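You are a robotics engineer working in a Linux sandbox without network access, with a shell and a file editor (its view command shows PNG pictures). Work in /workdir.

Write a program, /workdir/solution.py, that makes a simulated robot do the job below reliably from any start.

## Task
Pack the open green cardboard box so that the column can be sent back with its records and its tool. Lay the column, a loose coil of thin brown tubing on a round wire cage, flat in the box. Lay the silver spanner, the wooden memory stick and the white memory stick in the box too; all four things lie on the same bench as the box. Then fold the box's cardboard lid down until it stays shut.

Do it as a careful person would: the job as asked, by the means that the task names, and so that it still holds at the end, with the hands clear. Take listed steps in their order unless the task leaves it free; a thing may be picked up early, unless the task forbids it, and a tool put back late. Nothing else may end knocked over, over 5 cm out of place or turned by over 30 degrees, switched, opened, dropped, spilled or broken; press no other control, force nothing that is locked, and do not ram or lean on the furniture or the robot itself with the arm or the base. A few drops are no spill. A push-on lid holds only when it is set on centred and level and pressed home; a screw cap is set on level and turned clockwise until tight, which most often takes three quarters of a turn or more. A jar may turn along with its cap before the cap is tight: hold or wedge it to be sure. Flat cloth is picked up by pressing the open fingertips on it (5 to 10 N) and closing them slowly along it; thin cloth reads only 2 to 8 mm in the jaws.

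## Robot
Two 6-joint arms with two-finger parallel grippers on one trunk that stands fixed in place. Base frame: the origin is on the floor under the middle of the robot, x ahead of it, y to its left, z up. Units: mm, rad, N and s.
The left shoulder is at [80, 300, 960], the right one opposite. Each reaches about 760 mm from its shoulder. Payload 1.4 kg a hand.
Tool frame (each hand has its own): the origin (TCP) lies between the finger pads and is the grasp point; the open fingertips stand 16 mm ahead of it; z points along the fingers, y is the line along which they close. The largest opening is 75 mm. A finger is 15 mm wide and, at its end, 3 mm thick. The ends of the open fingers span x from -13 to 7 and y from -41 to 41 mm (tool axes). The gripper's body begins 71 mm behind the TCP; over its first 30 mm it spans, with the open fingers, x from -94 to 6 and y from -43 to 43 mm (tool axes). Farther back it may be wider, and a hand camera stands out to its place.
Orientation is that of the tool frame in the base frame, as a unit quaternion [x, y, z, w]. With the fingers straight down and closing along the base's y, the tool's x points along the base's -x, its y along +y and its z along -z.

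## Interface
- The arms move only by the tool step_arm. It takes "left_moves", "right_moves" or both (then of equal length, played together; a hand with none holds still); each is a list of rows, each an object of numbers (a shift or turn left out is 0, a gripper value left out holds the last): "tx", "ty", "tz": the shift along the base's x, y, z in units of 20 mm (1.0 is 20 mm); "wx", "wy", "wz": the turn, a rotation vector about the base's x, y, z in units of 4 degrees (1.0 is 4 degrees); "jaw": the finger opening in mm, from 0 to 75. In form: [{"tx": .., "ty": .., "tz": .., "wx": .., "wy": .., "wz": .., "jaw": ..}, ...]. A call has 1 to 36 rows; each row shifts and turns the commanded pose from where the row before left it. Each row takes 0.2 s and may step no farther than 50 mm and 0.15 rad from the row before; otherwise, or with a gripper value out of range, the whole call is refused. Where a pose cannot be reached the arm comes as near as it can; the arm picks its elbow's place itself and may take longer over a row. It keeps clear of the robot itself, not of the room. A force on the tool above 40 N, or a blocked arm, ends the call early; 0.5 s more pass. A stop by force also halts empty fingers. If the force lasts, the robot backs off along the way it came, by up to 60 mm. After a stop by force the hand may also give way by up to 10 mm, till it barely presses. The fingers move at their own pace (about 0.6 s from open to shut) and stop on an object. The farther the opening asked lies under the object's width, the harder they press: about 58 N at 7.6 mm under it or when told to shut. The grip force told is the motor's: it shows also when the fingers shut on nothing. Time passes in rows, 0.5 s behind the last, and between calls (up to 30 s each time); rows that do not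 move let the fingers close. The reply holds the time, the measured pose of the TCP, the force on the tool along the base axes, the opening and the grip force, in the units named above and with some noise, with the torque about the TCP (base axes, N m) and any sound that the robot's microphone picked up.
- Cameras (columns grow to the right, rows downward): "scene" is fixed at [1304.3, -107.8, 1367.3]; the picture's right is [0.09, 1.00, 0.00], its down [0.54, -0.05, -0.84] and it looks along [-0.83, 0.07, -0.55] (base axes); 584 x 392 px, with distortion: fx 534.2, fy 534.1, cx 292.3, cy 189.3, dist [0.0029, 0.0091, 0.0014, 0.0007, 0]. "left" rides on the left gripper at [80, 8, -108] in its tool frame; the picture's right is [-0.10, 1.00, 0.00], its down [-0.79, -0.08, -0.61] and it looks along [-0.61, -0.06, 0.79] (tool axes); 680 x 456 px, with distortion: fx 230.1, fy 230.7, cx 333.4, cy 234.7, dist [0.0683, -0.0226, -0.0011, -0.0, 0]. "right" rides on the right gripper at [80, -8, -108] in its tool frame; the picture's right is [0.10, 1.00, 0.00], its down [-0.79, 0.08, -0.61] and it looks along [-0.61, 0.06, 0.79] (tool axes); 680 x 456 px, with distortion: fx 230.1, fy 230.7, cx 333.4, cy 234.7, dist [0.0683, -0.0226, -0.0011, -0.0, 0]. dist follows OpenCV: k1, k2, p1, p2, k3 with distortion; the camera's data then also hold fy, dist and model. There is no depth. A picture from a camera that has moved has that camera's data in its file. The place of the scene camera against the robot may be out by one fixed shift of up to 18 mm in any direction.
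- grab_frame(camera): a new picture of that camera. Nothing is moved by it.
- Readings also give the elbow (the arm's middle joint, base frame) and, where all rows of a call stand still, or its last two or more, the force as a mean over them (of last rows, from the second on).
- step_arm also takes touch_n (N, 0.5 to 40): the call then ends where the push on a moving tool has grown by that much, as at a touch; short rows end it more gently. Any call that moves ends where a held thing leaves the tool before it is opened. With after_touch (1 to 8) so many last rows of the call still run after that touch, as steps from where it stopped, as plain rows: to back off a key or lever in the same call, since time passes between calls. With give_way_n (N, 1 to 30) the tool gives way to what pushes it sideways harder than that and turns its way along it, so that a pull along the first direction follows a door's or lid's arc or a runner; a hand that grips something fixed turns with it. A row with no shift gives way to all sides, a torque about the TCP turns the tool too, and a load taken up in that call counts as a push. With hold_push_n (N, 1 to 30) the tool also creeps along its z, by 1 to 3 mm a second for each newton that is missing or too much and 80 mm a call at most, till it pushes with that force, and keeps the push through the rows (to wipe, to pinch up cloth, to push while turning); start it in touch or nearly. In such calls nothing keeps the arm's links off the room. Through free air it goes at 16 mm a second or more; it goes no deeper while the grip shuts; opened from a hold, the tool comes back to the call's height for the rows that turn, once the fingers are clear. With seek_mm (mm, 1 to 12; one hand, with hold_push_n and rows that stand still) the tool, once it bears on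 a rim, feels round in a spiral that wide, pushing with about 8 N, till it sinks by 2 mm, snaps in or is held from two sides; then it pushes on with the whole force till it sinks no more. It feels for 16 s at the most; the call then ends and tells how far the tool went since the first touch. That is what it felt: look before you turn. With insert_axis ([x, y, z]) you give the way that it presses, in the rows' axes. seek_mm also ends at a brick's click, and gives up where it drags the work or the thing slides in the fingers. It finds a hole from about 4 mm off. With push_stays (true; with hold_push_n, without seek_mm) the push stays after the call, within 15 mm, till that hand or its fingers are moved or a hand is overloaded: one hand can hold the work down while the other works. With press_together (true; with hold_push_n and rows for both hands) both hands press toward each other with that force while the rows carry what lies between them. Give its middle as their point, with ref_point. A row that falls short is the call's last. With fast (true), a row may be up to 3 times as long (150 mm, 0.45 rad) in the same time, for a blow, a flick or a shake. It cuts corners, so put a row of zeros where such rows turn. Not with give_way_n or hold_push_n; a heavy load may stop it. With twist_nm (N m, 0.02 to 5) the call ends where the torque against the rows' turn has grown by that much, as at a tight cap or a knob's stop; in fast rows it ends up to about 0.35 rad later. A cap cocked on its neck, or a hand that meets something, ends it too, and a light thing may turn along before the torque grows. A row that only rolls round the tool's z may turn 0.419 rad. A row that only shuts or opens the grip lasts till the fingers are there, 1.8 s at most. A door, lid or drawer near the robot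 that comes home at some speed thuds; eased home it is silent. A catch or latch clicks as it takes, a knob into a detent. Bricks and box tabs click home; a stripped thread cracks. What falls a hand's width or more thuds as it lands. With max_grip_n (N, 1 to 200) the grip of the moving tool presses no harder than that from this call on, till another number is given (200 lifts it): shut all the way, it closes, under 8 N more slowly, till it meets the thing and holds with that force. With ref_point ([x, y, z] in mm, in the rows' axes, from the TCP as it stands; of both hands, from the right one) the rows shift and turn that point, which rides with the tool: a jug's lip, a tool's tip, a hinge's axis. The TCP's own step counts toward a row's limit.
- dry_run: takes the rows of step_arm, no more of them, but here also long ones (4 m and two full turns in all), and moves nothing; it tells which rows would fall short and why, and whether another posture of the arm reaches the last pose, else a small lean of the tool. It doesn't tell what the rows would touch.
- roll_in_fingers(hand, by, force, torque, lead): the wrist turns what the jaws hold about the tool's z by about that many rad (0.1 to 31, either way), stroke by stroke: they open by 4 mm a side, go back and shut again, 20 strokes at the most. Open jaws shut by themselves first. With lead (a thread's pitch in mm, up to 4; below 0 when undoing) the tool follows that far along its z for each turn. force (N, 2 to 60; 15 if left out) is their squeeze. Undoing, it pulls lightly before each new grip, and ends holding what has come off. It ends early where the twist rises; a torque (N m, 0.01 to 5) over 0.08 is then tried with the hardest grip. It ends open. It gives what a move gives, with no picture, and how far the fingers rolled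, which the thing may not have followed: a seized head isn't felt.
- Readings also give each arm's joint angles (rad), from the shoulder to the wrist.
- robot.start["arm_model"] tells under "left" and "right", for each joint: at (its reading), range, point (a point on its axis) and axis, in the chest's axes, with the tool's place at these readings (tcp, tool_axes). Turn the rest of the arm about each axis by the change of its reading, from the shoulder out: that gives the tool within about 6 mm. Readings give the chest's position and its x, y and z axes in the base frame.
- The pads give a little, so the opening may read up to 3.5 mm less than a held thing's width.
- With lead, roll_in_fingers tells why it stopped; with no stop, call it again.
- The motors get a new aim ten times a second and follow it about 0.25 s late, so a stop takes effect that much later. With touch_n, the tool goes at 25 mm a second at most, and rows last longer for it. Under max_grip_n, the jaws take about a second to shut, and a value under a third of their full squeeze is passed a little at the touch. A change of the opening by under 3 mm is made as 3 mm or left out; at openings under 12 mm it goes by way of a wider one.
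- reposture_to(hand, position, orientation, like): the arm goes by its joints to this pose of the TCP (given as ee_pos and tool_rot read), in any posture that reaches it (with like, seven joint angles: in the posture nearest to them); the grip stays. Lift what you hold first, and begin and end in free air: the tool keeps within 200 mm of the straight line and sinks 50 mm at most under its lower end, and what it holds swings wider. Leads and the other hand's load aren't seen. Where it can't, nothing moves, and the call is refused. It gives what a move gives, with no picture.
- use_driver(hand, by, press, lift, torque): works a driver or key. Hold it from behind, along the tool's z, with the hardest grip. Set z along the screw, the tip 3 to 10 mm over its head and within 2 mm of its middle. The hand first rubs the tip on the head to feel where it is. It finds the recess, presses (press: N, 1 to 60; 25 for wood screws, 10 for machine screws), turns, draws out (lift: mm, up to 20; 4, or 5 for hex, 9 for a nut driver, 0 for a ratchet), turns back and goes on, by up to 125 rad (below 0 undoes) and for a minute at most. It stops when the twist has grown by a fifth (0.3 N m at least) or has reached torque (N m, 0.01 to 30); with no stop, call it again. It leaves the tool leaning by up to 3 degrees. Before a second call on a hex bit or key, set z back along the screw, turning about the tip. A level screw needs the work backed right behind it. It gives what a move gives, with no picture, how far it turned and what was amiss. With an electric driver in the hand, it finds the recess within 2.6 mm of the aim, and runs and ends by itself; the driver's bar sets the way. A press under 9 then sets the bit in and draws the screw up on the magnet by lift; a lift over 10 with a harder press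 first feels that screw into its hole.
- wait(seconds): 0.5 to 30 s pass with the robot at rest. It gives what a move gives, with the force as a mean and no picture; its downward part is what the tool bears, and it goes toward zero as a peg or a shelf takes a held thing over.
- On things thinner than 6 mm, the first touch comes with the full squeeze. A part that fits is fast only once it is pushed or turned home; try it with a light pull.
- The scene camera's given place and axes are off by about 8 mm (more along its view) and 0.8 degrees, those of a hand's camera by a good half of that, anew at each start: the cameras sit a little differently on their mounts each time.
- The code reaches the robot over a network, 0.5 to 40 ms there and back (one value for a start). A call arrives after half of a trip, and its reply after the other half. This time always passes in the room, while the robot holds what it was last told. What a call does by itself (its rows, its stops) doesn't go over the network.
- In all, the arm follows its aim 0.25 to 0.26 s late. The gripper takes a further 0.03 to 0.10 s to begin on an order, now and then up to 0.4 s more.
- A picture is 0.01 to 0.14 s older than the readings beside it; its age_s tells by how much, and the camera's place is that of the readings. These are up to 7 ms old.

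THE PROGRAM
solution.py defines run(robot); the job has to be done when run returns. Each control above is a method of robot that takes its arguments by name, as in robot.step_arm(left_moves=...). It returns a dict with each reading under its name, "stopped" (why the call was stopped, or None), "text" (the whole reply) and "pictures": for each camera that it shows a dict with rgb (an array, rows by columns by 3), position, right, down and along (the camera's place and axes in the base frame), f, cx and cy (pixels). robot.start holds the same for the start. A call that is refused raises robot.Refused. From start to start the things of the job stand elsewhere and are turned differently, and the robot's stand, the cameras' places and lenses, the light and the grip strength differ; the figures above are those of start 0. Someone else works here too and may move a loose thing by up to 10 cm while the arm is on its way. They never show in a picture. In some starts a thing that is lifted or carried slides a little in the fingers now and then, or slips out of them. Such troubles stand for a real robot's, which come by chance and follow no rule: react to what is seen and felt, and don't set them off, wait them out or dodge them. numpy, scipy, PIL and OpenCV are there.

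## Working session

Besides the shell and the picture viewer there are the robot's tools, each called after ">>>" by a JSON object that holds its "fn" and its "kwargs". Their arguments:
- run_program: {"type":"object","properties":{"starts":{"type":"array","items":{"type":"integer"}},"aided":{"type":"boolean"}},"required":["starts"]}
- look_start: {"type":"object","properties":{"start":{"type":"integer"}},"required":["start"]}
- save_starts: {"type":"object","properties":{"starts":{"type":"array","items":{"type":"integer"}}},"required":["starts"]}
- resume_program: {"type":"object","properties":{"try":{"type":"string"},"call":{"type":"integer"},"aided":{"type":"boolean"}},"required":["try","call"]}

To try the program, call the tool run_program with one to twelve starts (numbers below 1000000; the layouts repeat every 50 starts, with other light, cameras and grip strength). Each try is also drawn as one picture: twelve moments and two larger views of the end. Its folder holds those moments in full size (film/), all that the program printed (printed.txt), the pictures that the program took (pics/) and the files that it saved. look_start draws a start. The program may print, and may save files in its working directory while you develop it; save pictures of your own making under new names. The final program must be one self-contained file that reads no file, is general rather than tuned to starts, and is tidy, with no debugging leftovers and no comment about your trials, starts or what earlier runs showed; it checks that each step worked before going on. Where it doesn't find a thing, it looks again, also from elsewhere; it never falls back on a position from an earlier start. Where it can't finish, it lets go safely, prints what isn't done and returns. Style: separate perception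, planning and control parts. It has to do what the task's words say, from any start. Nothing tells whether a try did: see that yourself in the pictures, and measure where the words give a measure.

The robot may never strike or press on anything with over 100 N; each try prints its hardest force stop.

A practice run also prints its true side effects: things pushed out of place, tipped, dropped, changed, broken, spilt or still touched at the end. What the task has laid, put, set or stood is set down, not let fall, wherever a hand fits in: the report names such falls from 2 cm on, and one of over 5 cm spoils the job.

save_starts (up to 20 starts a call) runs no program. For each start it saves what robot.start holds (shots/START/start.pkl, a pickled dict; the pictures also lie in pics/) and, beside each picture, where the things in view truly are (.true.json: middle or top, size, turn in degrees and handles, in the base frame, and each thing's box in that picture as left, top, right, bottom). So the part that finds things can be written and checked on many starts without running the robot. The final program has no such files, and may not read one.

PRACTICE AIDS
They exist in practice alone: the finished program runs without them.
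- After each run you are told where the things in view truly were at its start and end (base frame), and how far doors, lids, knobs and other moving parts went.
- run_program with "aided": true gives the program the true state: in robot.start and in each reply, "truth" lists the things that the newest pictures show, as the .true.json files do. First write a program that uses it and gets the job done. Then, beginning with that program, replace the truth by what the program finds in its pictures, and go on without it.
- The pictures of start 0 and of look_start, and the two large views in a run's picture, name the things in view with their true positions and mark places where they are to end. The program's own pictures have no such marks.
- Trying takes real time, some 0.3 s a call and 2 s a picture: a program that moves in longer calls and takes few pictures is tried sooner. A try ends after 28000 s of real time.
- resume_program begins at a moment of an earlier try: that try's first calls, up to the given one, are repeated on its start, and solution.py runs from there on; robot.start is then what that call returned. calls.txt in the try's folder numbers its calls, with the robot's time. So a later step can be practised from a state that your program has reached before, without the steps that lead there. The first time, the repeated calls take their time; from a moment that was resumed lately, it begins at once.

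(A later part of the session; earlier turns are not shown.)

View /workdir/runs/019_start50/film.png

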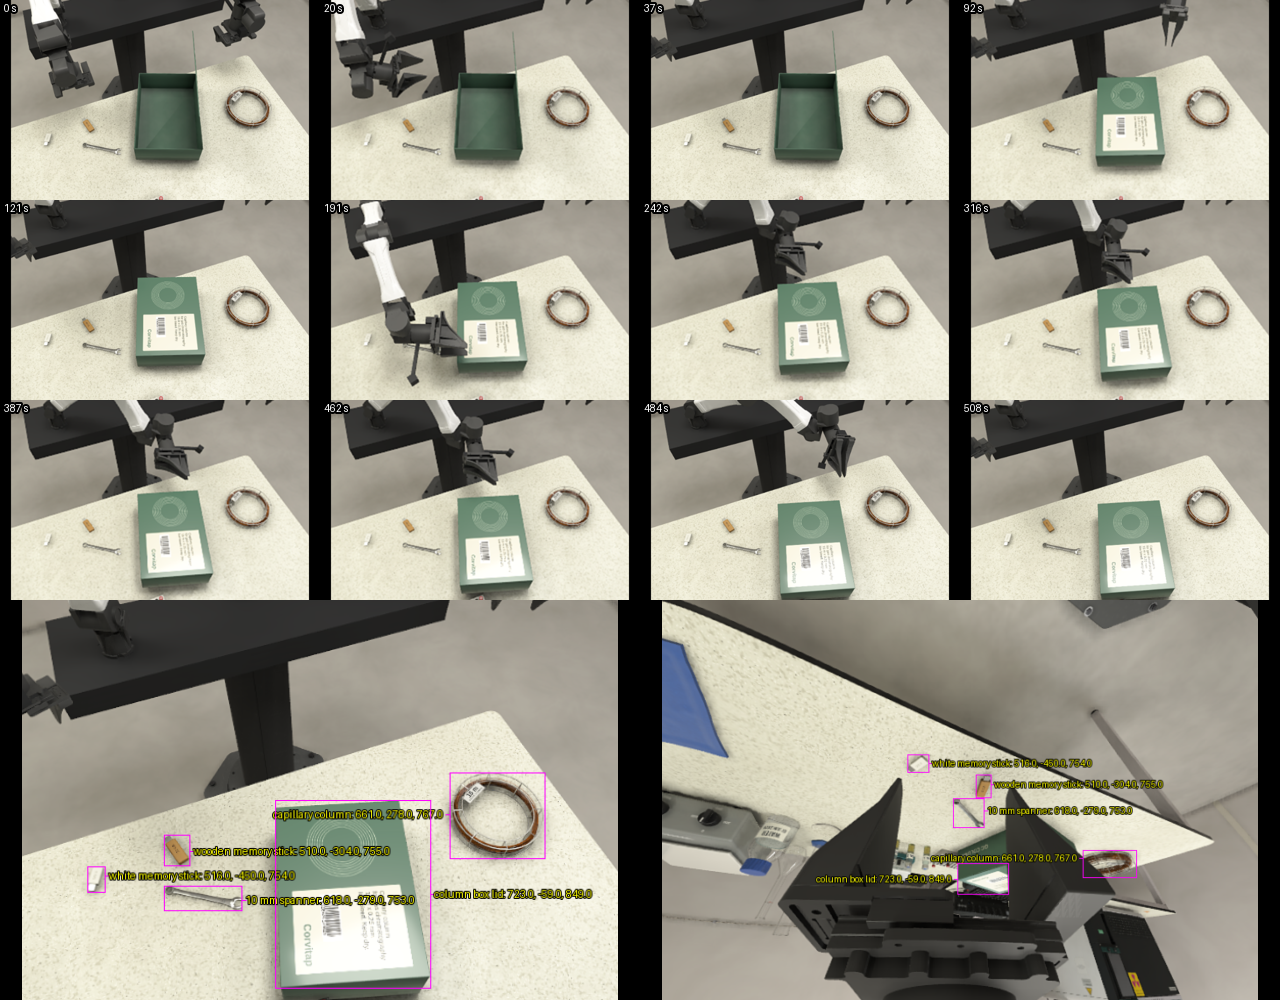

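```bash
cd /workdir; ls; wc -l src/*; cat src/a_head.py src/b_geom.py src/c_view.py
```

```text
dev
pics
runs
shots
solution.py
src
start0
view
    16 src/a_head.py
   269 src/b_geom.py
   248 src/c_view.py
   124 src/d1_track.py
   243 src/d2_things.py
    72 src/d4_eyes.py
    85 src/e_clear.py
   104 src/f_path.py
   195 src/g_grasp.py
    92 src/h_lid.py
   132 src/i_stage.py
    30 src/j_look.py
   151 src/k_control.py
   386 src/m_job.py
  2147 total
"""Pack the column, the spanner and both memory sticks into the green box and shut its lid.

Parts: geometry (arms, box), perception, planning, control, and the job itself.
Lengths are in mm and angles in rad; poses are (position, rotation matrix) in the base frame.
"""
from contextlib import suppress
from copy import copy
from dataclasses import astuple, dataclass, replace

import cv2
import numpy as np
from scipy import ndimage
from scipy.optimize import least_squares
from scipy.spatial.distance import cdist
from scipy.spatial.transform import Rotation

# ======================================================================================
# Geometry
# ======================================================================================

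DEG = np.pi / 180
UP = np.array([0.0, 0.0, 1.0])
HANDS = ("left", "right")

BENCH_Z = 750.0
BOX_HALF = np.array([150.0, 107.5])     # along the hinge, across it
BOX_HEIGHT, CARD, LID_LENGTH = 98.0, 3.0, 215.0
LID_AJAR, LID_NEARLY_SHUT = 80 * DEG, 10 * DEG      # the lid of the open box stands at about the first
FLOOR_Z, RIM_Z = BENCH_Z + CARD, BENCH_Z + BOX_HEIGHT
CAGE_INNER, CAGE_OUTER, CAGE_HEIGHT = 64.0, 84.0, 34.0
TAG_INNER, TAG_HALF = 45.0, 25.0        # the column's stiff tag stands inward from the top of the cage
WIDE_OPEN = 75.0
FINGER_TIP = 16.0                       # how far the fingertips stand ahead of the TCP


def unit(v):
    return v / np.maximum(np.linalg.norm(v, axis=-1, keepdims=True), 1e-9)


def wrap(a):
    return (a + np.pi) % (2 * np.pi) - np.pi


def turn(axis, angle):
    """Rotation matrices about the x (0), y (1) or z (2) axis, for any array of angles."""
    c, s = np.cos(angle), np.sin(angle)
    i, j = (axis + 1) % 3, (axis + 2) % 3
    m = np.zeros(np.shape(angle) + (3, 3))
    m[..., axis, axis] = 1
    m[..., i, i], m[..., j, j], m[..., i, j], m[..., j, i] = c, c, -s, s
    return m


def exp_rot(vector):
    return Rotation.from_rotvec(vector).as_matrix()


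def log_rot(matrix):
    return Rotation.from_matrix(matrix).as_rotvec()


def transposed(m):
    return np.swapaxes(m, -1, -2)


def rotate(m, v):
    return (m @ np.asarray(v, float)[..., None])[..., 0]


def chained(outer, inner):
    """The pose that inner, given in the frame outer, has in the frame that outer is given in."""
    return outer[0] + rotate(outer[1], inner[0]), outer[1] @ inner[1]


def inverted(pose):
    return -rotate(transposed(pose[1]), pose[0]), transposed(pose[1])


def shifted(pose, change):
    """A pose moved by change[:3] and turned by change[3:], both in its own axes."""
    return chained(pose, (change[:3], exp_rot(change[3:])))


def read_pose(reading, hand):
    return np.array(reading[hand + "_ee_pos"], float), Rotation.from_quat(reading[hand + "_tool_rot"]).as_matrix()


def tool_rotation(heading, pitch, roll=0.0):
    """Fingers down, then leant by pitch toward the heading and rolled about the heading."""
    return turn(2, heading) @ turn(0, roll) @ turn(1, np.pi - pitch)


def refine(cost, samples, low, high, rng, rounds=14, shrink=0.8):
    """The best sample and its cost, by ever finer random draws round the best ones."""
    low, high = np.array(low, float), np.array(high, float)
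    costs = cost(samples)
    for step in range(rounds):
        best = np.argsort(costs)[:48 - 42 * step // rounds]
        samples, costs = samples[best], costs[best]
        spread = (high - low) * 0.12 * shrink ** step * (rng.random((400, len(low))) < 0.5)
        fresh = np.clip(samples[rng.integers(len(best), size=400)] + rng.normal(size=spread.shape) * spread, low, high)
        samples, costs = np.vstack([samples, fresh]), np.r_[costs, cost(fresh)]
    return samples[np.argmin(costs)], costs.min()


class Kinematics:
    """One arm. Its angles: azimuth, shoulder, elbow, wrist pitch, wrist lean, tool roll."""

    def __init__(self, model, chest):
        joints = [0, 1, 3, 4, 5, 6]
        point = np.array(model["point"])[joints] + chest
        axis = np.array(model["axis"])[joints]
        tcp, rot = np.array(model["tcp"]) + chest, np.array(model["tool_axes"]).T
        wrist = point[4] + axis[4] * (axis[4] @ (point[5] - point[4]))
        self.base = np.array([*point[0, :2], point[1, 2]])
        self.offset = np.linalg.norm(point[1] - self.base)
        self.upper = np.linalg.norm(point[2] - point[1])
        self.fore = np.linalg.norm(point[3] - point[2])
        self.drop = np.linalg.norm(wrist - point[3])
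        self.hand = rot.T @ (tcp - wrist)
        now = self.inverse(tcp, rot)[0]
        sign = np.sign(np.sum(axis * self.axes(now), axis=1))
        travel = np.array(model["range"])[joints] - np.array(model["at"])[joints, None]
        self.low, self.high = np.sort(now[:, None] + sign[:, None] * travel, axis=1).T
        self.low[2] = 0.2               # the elbow is never stretched straight

    def chain(self, q):
        """Places of shoulder, elbow, pitch joint, wrist and TCP, and the links' rotations."""
        plane = turn(2, q[..., 0])
        upper, fore, pitch = (plane @ turn(1, q[..., 1:k].sum(-1)) for k in (2, 3, 4))
        lean = pitch @ turn(0, q[..., 4])
        tool = lean @ turn(2, q[..., 5])
        shoulder = self.base + self.offset * plane[..., 0]
        elbow = shoulder + self.upper * upper[..., 2]
        knuckle = elbow + self.fore * fore[..., 2]
        wrist = knuckle + self.drop * pitch[..., 2]
        return (shoulder, elbow, knuckle, wrist, wrist + tool @ self.hand), (upper, fore, pitch, lean, tool)

    def forward(self, q):
        places, rotations = self.chain(q)
        return places[-1], rotations[-1]

    def axes(self, q):
        upper, _, pitch, _, tool = self.chain(q)[1]
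        return np.array([UP, upper[:, 1], upper[:, 1], upper[:, 1], pitch[:, 0], tool[:, 2]])

    def inverse(self, p, rot):
        """Elbow-up angles for poses, and by how much each pose is too far away."""
        wrist = p - rot @ self.hand - self.base
        azimuth = np.arctan2(wrist[..., 1], wrist[..., 0])
        local = turn(2, -azimuth) @ rot
        pitch = np.arctan2(local[..., 0, 2], local[..., 2, 2]) % (2 * np.pi)
        lean = -np.arcsin(np.clip(local[..., 1, 2], -1, 1))
        roll = np.arctan2(local[..., 1, 0], local[..., 1, 1])
        out = np.hypot(wrist[..., 0], wrist[..., 1]) - self.offset - self.drop * np.sin(pitch)
        up = wrist[..., 2] - self.drop * np.cos(pitch)
        span = np.hypot(out, up)
        elbow = np.arccos(np.clip((span ** 2 - self.upper ** 2 - self.fore ** 2) / (2 * self.upper * self.fore), -1, 1))
        shoulder = np.arctan2(out, up) - np.arctan2(self.fore * np.sin(elbow), self.upper + self.fore * np.cos(elbow))
        q = np.stack([azimuth, shoulder, elbow, pitch - shoulder - elbow, lean, roll], -1)
        return q, np.maximum(span - self.upper - self.fore, 0)

    def solve(self, p, rot):
        """Angles for poses, and their room: the least angle to a joint's limit (below 0: out of reach)."""
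        q, beyond = self.inverse(p, rot)
        return q, self.room(q) - beyond / 100

    def room(self, q):
        return np.minimum(q - self.low, self.high - q).min(-1)


@dataclass
class Box:
    """The box's frame has x along the hinge and the hinge on the +y side; lid is 0 when shut."""
    x: float
    y: float
    yaw: float
    lid: float

    @property
    def frame(self):
        return np.array([self.x, self.y, 0.0]), turn(2, self.yaw)

    def lid_frame(self, angle=None):
        """Origin on the hinge, x against the hinge, y out to the lid's free edge, z out of its top."""
        origin, rot = self.frame
        angle = self.lid if angle is None else angle
        return origin + rot @ [0, BOX_HALF[1], RIM_Z + 1], rot @ turn(2, np.pi) @ turn(0, angle)

    def local(self, points):
        origin, rot = self.frame
        return (points - origin) @ rot

    def world(self, points):
        origin, rot = self.frame
        return points @ rot.T + origin

    def holds(self, points):
        return np.all(np.abs(self.local(points)[..., :2]) < BOX_HALF, -1)


@dataclass(frozen=True)
class Kind:
    name: str
    size: tuple                         # length, width, height
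    grip_width: float                   # its width and its height where the fingers take it
    grip_height: float
    opening: float                      # the opening with which they come to it
    grip_at: float = 0.0                # the middle of the stretch that can be gripped, along the thing
    grip_range: float = 0.0


COLUMN = Kind("column", (168.0, 168.0, CAGE_HEIGHT), 20.0, CAGE_HEIGHT, 52.0)
SPANNER = Kind("spanner", (141.0, 23.0, 7.0), 10.0, 4.0, 38.0, 0.0, 30.0)
WOODEN_STICK = Kind("wooden memory stick", (64.0, 21.0, 10.0), 21.0, 10.0, 44.0, -4.0, 10.0)
WHITE_STICK = Kind("white memory stick", (45.0, 19.0, 8.0), 19.0, 8.0, 42.0, -4.0, 4.0)
KINDS = (COLUMN, SPANNER, WOODEN_STICK, WHITE_STICK)


@dataclass
class Thing:
    """A thing lying flat; x runs along it: toward a stick's plug, toward the column's tag."""
    kind: Kind
    centre: np.ndarray
    yaw: float = 0.0
    likeness: float = 0.0               # how plainly it was seen

    @property
    def frame(self):
        return self.centre, turn(2, self.yaw)

    @property
    def ground(self):
        return self.centre[2] - self.kind.size[2] / 2


@dataclass
class World:
    """What is known of the bench."""
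    box: Box
    things: list
    front: float = 0.0                  # the x of the bench's edge
    home: Box = None                    # where the box belongs

    def without(self, kind):
        return replace(self, things=[thing for thing in self.things if thing.kind is not kind])

    def thing(self, kind):
        return next((thing for thing in self.things if thing.kind is kind), None)

    def with_box(self, box):
        """The world after the box has been slid, with what is in it."""
        def moved(thing):
            return replace(thing, centre=box.world(self.box.local(thing.centre)), yaw=thing.yaw + box.yaw - self.box.yaw)

        return replace(self, box=box, things=[moved(each) if self.box.holds(each.centre) else each for each in self.things])


def outside(*gaps):
    """Signed distance to a solid that is bounded along axes at right angles, from the gap on each."""
    return np.sqrt(sum(np.maximum(g, 0) ** 2 for g in gaps)) + np.minimum(np.maximum.reduce(gaps), 0)


def wall_distance(box, points):
    x, y, z = np.moveaxis(box.local(points), -1, 0)
    middle = BOX_HALF - CARD / 2
    return outside(np.abs(outside(np.abs(x) - middle[0], np.abs(y) - middle[1])) - CARD / 2, z - RIM_Z)


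def lid_distance(box, points, angle=None):
    origin, rot = box.lid_frame(angle)
    x, y, z = np.moveaxis((points - origin) @ rot, -1, 0)
    return outside(np.abs(x) - BOX_HALF[0], np.abs(y - LID_LENGTH / 2) - LID_LENGTH / 2, np.abs(z) - CARD / 2)


def thing_distance(thing, points):
    x, y, z = np.moveaxis((points - thing.centre) @ thing.frame[1], -1, 0)
    length, width, height = thing.kind.size
    if thing.kind is COLUMN:
        radial = np.hypot(x, y)
        tag = outside(np.maximum(x - CAGE_INNER, TAG_INNER - x), np.abs(y) - TAG_HALF)
        return outside(np.minimum(np.maximum(radial - CAGE_OUTER, CAGE_INNER - radial), tag), z - height / 2)
    return outside(np.abs(x) - length / 2, np.abs(y) - width / 2, z - height / 2)


# ======================================================================================
# Perception: pictures and the box
# ======================================================================================

# Sections through a finger: (z, least x, thickness there, thickness at x = 6), in the tool frame.
FINGER_SECTIONS = ((16, -5, 3, 3), (0, -16, 5, 6), (-20, -30, 9, 13), (-40, -58, 14, 24), (-55, -92, 17, 33),
                   (-66, -92, 17, 33))


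def corners(xs, ys, zs):
    return np.array([(x, y, z) for x in xs for y in ys for z in zs], float)


def hand_solids(jaw):
    """Convex pieces of the hand that its own camera sees, as corner points in the tool frame."""
    solids = [corners((-94, 4), (-44, 44), (-88, -62)), corners((-70, -15), (-30, 30), (-150, -80))]
    for side in (1, -1):
        rings = [np.array([(x0, 0, z), (6, 0, z), (6, thick, z), (x0, thin, z)]) for z, x0, thin, thick in FINGER_SECTIONS]
        solids += [(np.vstack(pair) + [0, jaw / 2, 0]) * [1, side, 1] for pair in zip(rings, rings[1:])]
    return solids


class Lens:
    def __init__(self, picture):
        self.focal = np.array([picture["f"], picture.get("fy", picture["f"])])
        self.centre = np.array([picture["cx"], picture["cy"]])
        self.dist = np.array(picture.get("dist", np.zeros(5)), float)
        self.size = np.array(picture["rgb"].shape[1::-1])

    def project(self, local):
        """Pixels of points in the camera's frame; those behind or far beside it land far outside."""
        xy = local[..., :2] / np.maximum(local[..., 2:], 1e-3)
        x, y = np.moveaxis(xy, -1, 0)
        k1, k2, p1, p2, k3 = self.dist
        r2 = np.minimum(x * x + y * y, 3.6)
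        bent = xy * (1 + r2 * (k1 + r2 * (k2 + r2 * k3)))[..., None]
        x, y = np.clip(x, -2, 2), np.clip(y, -2, 2)
        bent += np.stack([2 * p1 * x * y + p2 * (r2 + 2 * x * x), p1 * (r2 + 2 * y * y) + 2 * p2 * x * y], -1)
        return np.clip(bent * self.focal + self.centre, -5000, 5000)

    def sees(self, pixels, border=2):
        return np.all((pixels >= border) & (pixels < self.size - 1 - border), -1)


def sample(image, pixels):
    flat = pixels.reshape(-1, pixels.shape[-2], 2).astype(np.float32)
    values = cv2.remap(image, flat[..., 0], flat[..., 1], cv2.INTER_LINEAR, borderMode=cv2.BORDER_REPLICATE)
    return values.reshape(pixels.shape[:-1] + image.shape[2:])


def told_pose(picture):
    return np.array(picture["position"], float), np.array([picture[k] for k in ("right", "down", "along")]).T


def bench_colour(picture):
    """The colour of the bench in front of the robot, or None if the picture shows too little of it."""
    grid = np.array([(x, y, BENCH_Z) for x in range(440, 740, 6) for y in range(-520, 440, 6)])
    lens = Lens(picture)
    position, axes = told_pose(picture)
    pixels = lens.project((grid - position) @ axes)
    columns, rows = pixels[lens.sees(pixels)].astype(int).T
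    colours = picture["rgb"][rows, columns].astype(np.float32)
    bright = colours.sum(1)
    if len(colours) < 300:
        return None
    light = (bright > 0.7 * np.percentile(picture["rgb"].sum(2), 97)) & (colours.max(1) < 252)
    if light.sum() < 200:
        return None
    level = np.median(bright[light])
    return np.median(colours[light] / bright[light, None], 0).astype(np.float32) * level


class View:
    """A picture, with colours scaled so that the bench is 1, and what was read beside it."""

    def __init__(self, camera, picture, white, angles, jaws):
        self.camera, self.angles, self.jaws = camera, angles, jaws
        self.lens = Lens(picture)
        self.pose = self.told = told_pose(picture)
        self.colour = picture["rgb"].astype(np.float32) / white
        self.hidden = np.zeros(self.colour.shape[:2], np.uint8)
        red, green, blue = np.moveaxis(cv2.GaussianBlur(self.colour, (0, 0), 0.8), -1, 0)
        self.green = np.minimum(green - 0.7 * red - 0.3 * blue, 1.25 * green - blue) / (green + 0.08)

    def local(self, points, pose=None):
        position, axes = pose or self.pose
        return (points - position) @ axes

    def project(self, points, pose=None):
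        return self.lens.project(self.local(points, pose))

    def hide_balls(self, centres, radii):
        local = self.local(centres)
        for pixel, point, radius in zip(self.lens.project(local), local, radii):
            if point[2] > 1.5 * radius:
                size = radius * self.lens.focal[0] * np.linalg.norm(point) / point[2] ** 2
                cv2.circle(self.hidden, tuple(int(v) for v in pixel), int(size) + 2, 1, -1)

    def hide_solids(self, solids, rim):
        for solid in solids:
            hull = cv2.convexHull(self.project(solid).astype(np.int32))
            cv2.fillConvexPoly(self.hidden, hull, 1)
            cv2.polylines(self.hidden, [hull], True, 1, 2 * rim)


def box_solids(box):
    """The box's hull and its lid, each as (origin, rotation, low corner, high corner)."""
    return [(*box.frame, np.array([*-BOX_HALF, BENCH_Z]), np.array([*BOX_HALF, RIM_Z])),
            (*box.lid_frame(), np.array([-BOX_HALF[0], 0, -1.0]), np.array([BOX_HALF[0], LID_LENGTH, 1.0]))]


def rays_hit(solid, eye, points, reach=np.inf):
    """Whether the rays from the eye through the points meet the solid, within reach times their length."""
    origin, rot, low, high = solid
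    start, way = (eye - origin) @ rot, (points - eye) @ rot + 1e-9
    near, far = (low - start) / way, (high - start) / way
    enter, leave = np.minimum(near, far).max(-1), np.maximum(near, far).min(-1)
    return (enter < leave) & (leave > 0) & (enter < reach)


def outline(box, eye):
    """Points on the outline that box and lid show to an eye: (solid's index, point in its frame, edge's axis)."""
    solids, found = box_solids(box), [np.empty((0, 5))]
    for index, (origin, rot, low, high) in enumerate(solids):
        local_eye, bounds = (eye - origin) @ rot, np.array([low, high])
        facing = np.array([local_eye < low, local_eye > high])
        for axis in range(3):
            i, j = (axis + 1) % 3, (axis + 2) % 3
            for a, b in np.ndindex(2, 2):
                if facing[a, i] != facing[b, j] and high[axis] - low[axis] > 20:
                    steps = np.arange(low[axis] + 5, high[axis] - 3, 7.0)
                    rows = np.tile([0.0, 0, 0, index, axis], (len(steps), 1))
                    rows[:, axis], rows[:, i], rows[:, j] = steps, bounds[a, i], bounds[b, j]
                    other, pad = solids[1 - index], -0.5 if index and box.lid < LID_NEARLY_SHUT else 3
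                    padded = (*other[:2], other[2] - pad, other[3] + pad)
                    found.append(rows[~rays_hit(padded, eye, rows[:, :3] @ rot.T + origin)])
    rows = np.vstack(found)
    return rows[:, 3].astype(int), rows[:, :3], rows[:, 4].astype(int)


def on_solids(box, index, points):
    origins, rots = (np.array(part) for part in list(zip(*box_solids(box)))[:2])
    return rotate(rots[index], points) + origins[index]


@dataclass
class Edges:
    """Where points of the box's outline were seen in a picture."""
    index: np.ndarray
    points: np.ndarray
    pixels: np.ndarray
    normals: np.ndarray
    expected: int

    def misses(self, view, pose, box):
        return np.sum((view.project(on_solids(box, self.index, self.points), pose) - self.pixels) * self.normals, -1)


def strongest_peaks(profiles, merit, offsets):
    """For each profile the offset of its peak of highest merit, and whether it has one."""
    merit = merit * (profiles >= np.roll(profiles, 1, 1)) * (profiles > np.roll(profiles, -1, 1))
    rows, best = np.arange(len(merit)), np.argmax(merit, 1).clip(1, len(offsets) - 2)
    before, at, after = (profiles[rows, best + k] for k in (-1, 0, 1))
    return offsets[best] + 0.25 * np.clip((before - after) / np.minimum(before - 2 * at + after, -1e-9), -1, 1), merit[rows, best] > 0


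def find_edges(view, box, reach):
    """Searches across the expected outline, up to reach pixels, for the step from green to anything else."""
    index, points, axis = outline(box, view.pose[0])
    world = on_solids(box, index, points)
    pixels = view.project(world)
    keep = view.lens.sees(pixels, 4) & (view.local(world)[:, 2] > 25)
    keep[keep] = view.hidden[tuple(pixels[keep].astype(int).T[::-1])] == 0
    index, points, axis, world, pixels = (a[keep] for a in (index, points, axis, world, pixels))
    if not keep.any():
        return Edges(index, points, pixels, pixels, 0)
    along = unit(view.project(on_solids(box, index, points + np.eye(3)[axis])) - pixels)
    middles = np.array([(low + high) / 2 for _, _, low, high in box_solids(box)])[index]
    inward = view.project(on_solids(box, index, points + 0.02 * (middles - points))) - pixels
    normals = along[:, ::-1] * [1, -1]
    normals *= -np.sign(np.sum(normals * inward, -1, keepdims=True))

    offsets = np.arange(-reach - 4, reach + 4.1, 0.5)
    line = pixels[:, None] + offsets[:, None] * normals[:, None]
    strip = line + np.array([-1.5, 0, 1.5])[:, None, None, None] * along[:, None]
    green, colour = sample(view.green, strip).mean(0), sample(view.colour, strip).mean(0)
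    blind = ndimage.maximum_filter1d((sample(view.hidden, line) > 0) | ~view.lens.sees(line, 0), 13, axis=1)
    green = ndimage.uniform_filter1d(green, 3, axis=1)
    inner = np.roll(ndimage.maximum_filter1d(green, 5, axis=1), 4, 1)
    outer = np.roll(ndimage.uniform_filter1d(green, 5, axis=1), -6, 1)
    contrast = np.linalg.norm(ndimage.gaussian_filter1d(colour, 1.4, axis=1, order=1), axis=-1)
    good = (inner - outer > 0.04) & (inner > 0.04) & (outer < 0.05) & (contrast > 0.012) & ~blind & (np.abs(offsets) <= reach)
    merit = good * np.sqrt(contrast * np.abs(inner - outer)) * (2 + offsets / reach * (reach > 8))
    shift, hit = strongest_peaks(contrast, merit, offsets)
    return Edges(index[hit], points[hit], (pixels + shift[:, None] * normals)[hit], normals[hit], len(hit))


def guess_box(view, lids):
    """The few poses of the box whose silhouettes best cover the green in a picture, the best first."""
    green = cv2.morphologyEx((view.green > 0.055).astype(np.uint8), cv2.MORPH_OPEN, np.ones((2, 2), np.uint8))
    green = ndimage.binary_fill_holes(cv2.morphologyEx(green, cv2.MORPH_CLOSE, np.ones((5, 5), np.uint8)))
    gain = np.where(green, 1, np.where(view.hidden, 0, -0.8)).astype(np.float32)
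    gain = cv2.resize(gain, None, fx=0.25, fy=0.25, interpolation=cv2.INTER_AREA)

    def scores(box, shifts):
        solids = [corners(*zip(low, high)) @ rot.T + origin for origin, rot, low, high in box_solids(box)]
        for pair in np.round((view.project(np.array(solids) + shifts[:, None, None]) - 1.5) * 4).astype(np.int32):
            mask = np.zeros(gain.shape, np.uint8)
            for pixels in pair:
                cv2.fillConvexPoly(mask, cv2.convexHull(pixels), 1, shift=4)
            yield cv2.mean(gain, mask)[0] * cv2.countNonZero(mask)

    def best(box, shifts):
        found = list(scores(box, shifts))
        x, y, _ = shifts[np.argmax(found)]
        return max(found), replace(box, x=box.x + x, y=box.y + y)

    coarse = corners(np.arange(360, 800, 40), np.arange(-320, 360, 40), [0])
    fine = corners(*[np.arange(-24, 25, 8)] * 2, [0])
    found = [best(best(Box(0, 0, yaw * DEG, lid), coarse)[1], fine) for yaw in range(-180, 180, 8) for lid in lids]
    kept = []
    for _, box in sorted(found, key=lambda pair: -pair[0]):
        if all(abs(wrap(box.yaw - other.yaw)) > 20 * DEG or box.lid != other.lid for other in kept):
            kept.append(box)
    return kept[:4]


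# The finger's two edges that its camera sees against the room; y counts from the pad.
FINGER_OUTLINES = (((-49.7, 2.1, -37.9), (-28.4, 1.1, -11.3), (-17.7, 0.5, 1.7), (-5.4, 0.7, 16.2), (2, 1, 17.6)),
                   ((6.7, 3.1, 14), (6.3, 5.9, 0.4), (6.8, 7.7, -12.1), (7.6, 15, -31.9)))


def find_fingers(view, mount, reach):
    """Points of the fingers' outline, the pixels at which the dark ends there, their normals, and how many were sought."""
    pairs = np.array([pair for line in FINGER_OUTLINES for pair in zip(line, line[1:])]) + [0, view.jaws[view.camera] / 2, 0]
    pairs = np.repeat(np.vstack([pairs, pairs * [1, -1, 1]]), 4, axis=0)
    way = pairs[:, 1] - pairs[:, 0]
    points = pairs[:, 0] + way * np.resize([0.125, 0.375, 0.625, 0.875], len(way))[:, None]
    pixels = view.project(points, mount)
    normals = unit(view.project(points + unit(way), mount) - pixels)[:, ::-1] * [1, -1] * np.sign(points[:, 1:2])
    offsets = np.arange(-reach - 3, reach + 3.1, 0.5)
    grey = sample(view.colour.mean(2), pixels[:, None] + offsets[:, None] * normals[:, None])
    slope = ndimage.gaussian_filter1d(grey, 1.4, axis=1, order=1)
    good = (np.roll(grey, 5, 1) < 0.35) & (np.roll(grey, -5, 1) > 0.45) & (np.abs(offsets) <= reach)
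    shift, hit = strongest_peaks(slope, good * slope, offsets)
    return points[hit], (pixels + shift[:, None] * normals)[hit], normals[hit], len(hit)
```

```bash
cd /workdir; cat src/d1_track.py src/d4_eyes.py
```

```text
# ======================================================================================
# Perception: where cameras, hands and box truly are
# ======================================================================================

class Calibration:
    """An iterated Kalman filter over the cameras' mounts, the arms' errors and the box's pose."""

    MOUNT = {"scene": slice(0, 6), "left": slice(6, 12), "right": slice(12, 18)}
    ARM = {"left": slice(18, 27), "right": slice(27, 36)}   # the joints' zero errors, then the TCP's error at the start
    BOX, SLACK = slice(36, 40), slice(40, 46)               # the slack is one picture's own error of pose
    AT_REST, ANYWHERE = np.array([0.3, 0.3, 0.1 * DEG, 0.3 * DEG]), np.array([40, 40, 10 * DEG, 15 * DEG])
    POSTURE = np.array([*np.array([0.05, 0.08, 0.08, 0.15, 0.1, 0.1]) * DEG, 0.3, 0.3, 0.3])     # change from picture to picture

    def __init__(self, start):
        chest = np.array(start["chest position"])
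        self.nominal = {hand: Kinematics(start["arm_model"][hand], chest) for hand in HANDS}
        self.first_poses = {hand: read_pose(start, hand) for hand in HANDS}
        self.first_angles = {hand: self.nominal[hand].inverse(*self.first_poses[hand])[0] for hand in HANDS}
        self.mounts = {hand: chained(inverted(self.first_poses[hand]), told_pose(start["pictures"][hand])) for hand in HANDS}
        mount, arm = [3, 3, 5.5] + [0.4 * DEG] * 3, [*np.array([0.6, 0.6, 0.7, 3.5, 2, 2.5]) * DEG, 5, 7, 3]
        self.mean = np.zeros(46)
        self.cov = np.diag(np.r_[[12] * 3, [0.9 * DEG] * 3, mount, mount, arm, arm, np.ones(10)] ** 2)

    @property
    def box(self):
        return Box(*self.mean[self.BOX])

    def offsets(self, hand):
        """True angles less read ones."""
        return self.mean[self.ARM[hand]][:6]

    def base_shift(self, hand, state):
        errors = state[self.ARM[hand]]
        return self.first_poses[hand][0] + errors[6:] - self.nominal[hand].forward(self.first_angles[hand] + errors[:6])[0]

    def kinematics(self, hand):
        """The arm as it truly stands; it goes with true angles."""
        true = copy(self.nominal[hand])
        true.base = true.base + self.base_shift(hand, self.mean)
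        true.low, true.high = true.low + self.offsets(hand), true.high + self.offsets(hand)
        return true

    def tool_pose(self, hand, read_angles, state):
        p, rot = self.nominal[hand].forward(read_angles + state[self.ARM[hand]][:6])
        return p + self.base_shift(hand, state), rot

    def mount(self, hand, state):
        return shifted(self.mounts[hand], state[self.MOUNT[hand]])

    def camera_pose(self, view, state=None):
        state, camera = self.mean if state is None else state, view.camera
        if camera == "scene":
            return shifted(view.told, state[self.MOUNT[camera]] + 0.3 * state[self.SLACK])
        return shifted(chained(self.tool_pose(camera, view.angles[camera], state), self.mount(camera, state)), state[self.SLACK])

    def doubt(self, hand, read_angles):
        """The standard error of the TCP's place relative to the box."""
        def place(state):
            return Box(*state[self.BOX]).local(self.tool_pose(hand, read_angles, state)[0])

        slopes = np.array([place(self.mean + step) - place(self.mean) for step in np.eye(len(self.mean)) * 1e-4]) / 1e-4
        return float(np.sqrt(np.trace(slopes.T @ self.cov @ slopes)))

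    def fit(self, camera, mean, cov, measure, reaches):
        """Fits to what measure(state, reach) finds. Gives the result, its share of the outline and its surprise."""
        mean, cov = mean.copy(), cov.copy()
        mean[self.SLACK], cov[self.SLACK], cov[:, self.SLACK] = 0, 0, 0
        cov[self.SLACK, self.SLACK] = np.diag(np.repeat([0.7, 0.15 * DEG], 3) ** 2)
        prior, steps, state = np.linalg.inv(cov), np.diag(1e-2 * np.sqrt(np.diag(cov))), mean
        used = np.r_[self.MOUNT[camera], self.ARM.get(camera, slice(0, 0)), self.BOX, self.SLACK]
        for reach in reaches:
            misses, expected = measure(state, reach)
            for _ in range(2):
                now = misses(state)
                slopes = np.zeros((len(now), len(state)))
                for k in used:
                    slopes[:, k] = (misses(state + steps[k]) - now) / steps[k, k]
                weights = 1 / (1 + (now / max(0.7, reach / 5)) ** 2) / max(1.3, reach / 6) ** 2
                info = prior + slopes.T * weights @ slopes
                state = state - np.linalg.solve(info, slopes.T @ (weights * now) + prior @ (state - mean))
        close = int(np.sum(np.abs(misses(state)) < 1))
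        return Fit(state, np.linalg.inv(info), close, close / max(expected, 1), float((state - mean) @ prior @ (state - mean)))

    def fit_box(self, view, guess=None):
        """Fits to the box's outline: with the box at rest, or with the box anywhere near a guess."""
        mean, cov = self.mean.copy(), self.cov.copy()
        cov[self.BOX, self.BOX] += np.diag((self.AT_REST if guess is None else self.ANYWHERE) ** 2)
        if guess is not None:
            mean[self.BOX] = astuple(guess)
        if view.camera in HANDS:
            cov[self.ARM[view.camera], self.ARM[view.camera]] += np.diag(self.POSTURE ** 2)

        def measure(state, reach):
            view.pose = self.camera_pose(view, state)
            edges = find_edges(view, Box(*state[self.BOX]), reach)
            return lambda s: edges.misses(view, self.camera_pose(view, s), Box(*s[self.BOX])), edges.expected

        return self.fit(view.camera, mean, cov, measure, (20, 10, 5, 3) if view.camera == "scene" else (45, 30, 15, 8, 4, 3))

    def fit_fingers(self, view):
        def measure(state, reach):
            points, pixels, normals, expected = find_fingers(view, self.mount(view.camera, state), reach)
            return lambda s: np.sum((view.project(points, self.mount(view.camera, s)) - pixels) * normals, -1), expected

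        return self.fit(view.camera, self.mean, self.cov, measure, (25, 15, 8, 4, 2))

    def adopt(self, fit):
        self.mean, self.cov = fit.state.copy(), fit.cov
        self.mean[self.SLACK] = 0


@dataclass
class Fit:
    state: np.ndarray
    cov: np.ndarray
    count: int                          # points of the outline that were found where the fit puts them
    share: float
    surprise: float                     # squared Mahalanobis distance from what was expected

    @property
    def good(self):
        return self.count >= 25 and self.share > 0.55 and self.surprise < 40


# ======================================================================================
# Perception: pictures as calibrated views
# ======================================================================================

class Eyes:
    """Turns pictures into calibrated views, and keeps track of the box."""

    def __init__(self, start):
        self.calibration = Calibration(start)
        self.whites = {}
        self.mount_known, self.box_known = set(), False

    @property
    def box(self):
        return self.calibration.box

    def view(self, camera, picture, reading, loads):
        """A view in which the arms and their loads (balls in the tool frame) are masked."""
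        white = bench_colour(picture)
        if white is not None or camera not in self.whites:
            self.whites[camera] = np.percentile(picture["rgb"], 95, axis=(0, 1)).astype(np.float32) if white is None else white
        poses = {hand: read_pose(reading, hand) for hand in HANDS}
        if camera in HANDS:
            poses[camera] = chained(told_pose(picture), inverted(self.calibration.mounts[camera]))
        angles = {hand: self.calibration.nominal[hand].inverse(*poses[hand])[0] for hand in HANDS}
        view = View(camera, picture, self.whites[camera], angles, {hand: reading[hand + "_gripper_width"] for hand in HANDS})
        if camera in HANDS and camera not in self.mount_known:
            fit = self.calibration.fit_fingers(view)
            if fit.good and fit.share > 0.65:
                self.calibration.adopt(fit)
                self.mount_known.add(camera)
        view.pose = self.calibration.camera_pose(view)
        for hand in HANDS:
            kin, q = self.calibration.kinematics(hand), angles[hand] + self.calibration.offsets(hand)
            p, rot = kin.forward(q)
            if hand in loads:
                view.hide_balls(loads[hand][:, :3] @ rot.T + p, loads[hand][:, 3] + 6)
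            if hand == camera:
                view.hide_solids([solid @ rot.T + p for solid in hand_solids(view.jaws[hand])], 4 if hand in self.mount_known else 12)
            else:
                centres, radii = arm_balls(kin, q, hand_balls(view.jaws[hand]))
                view.hide_balls(centres, radii + 8)
        return view

    def settle(self, view, fit):
        """Takes a fit over if it is good."""
        if fit.good:
            self.calibration.adopt(fit)
        view.pose = self.calibration.camera_pose(view)
        return fit.good

    def follow_box(self, view):
        """Whether the view shows the box where it is thought to be."""
        return self.settle(view, self.calibration.fit_box(view))

    def track_box(self, view, guesses):
        """Whether the view shows the box: near one of the guesses if there are any, or at rest, or anywhere."""
        box, fits = self.box, []
        if self.box_known:
            fits = [self.calibration.fit_box(view, guess) for guess in guesses or [None]]
            if not any(fit.good and fit.share > 0.8 for fit in fits):
                fits += [self.calibration.fit_box(view, replace(box, lid=lid)) for lid in {0, box.lid, LID_AJAR}]
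        if not any(fit.good and fit.share > 0.65 for fit in fits):
            lids = {0, LID_AJAR, max(box.lid, LID_AJAR)} if self.box_known else [LID_AJAR]
            fits += [self.calibration.fit_box(view, guess) for guess in guess_box(view, lids)]
        merits = [fit.good * fit.count * fit.share for fit in fits]
        merits[0] *= 1.15               # what was expected is preferred
        found = self.settle(view, fits[np.argmax(merits)])
        self.box_known |= found
        return found
```

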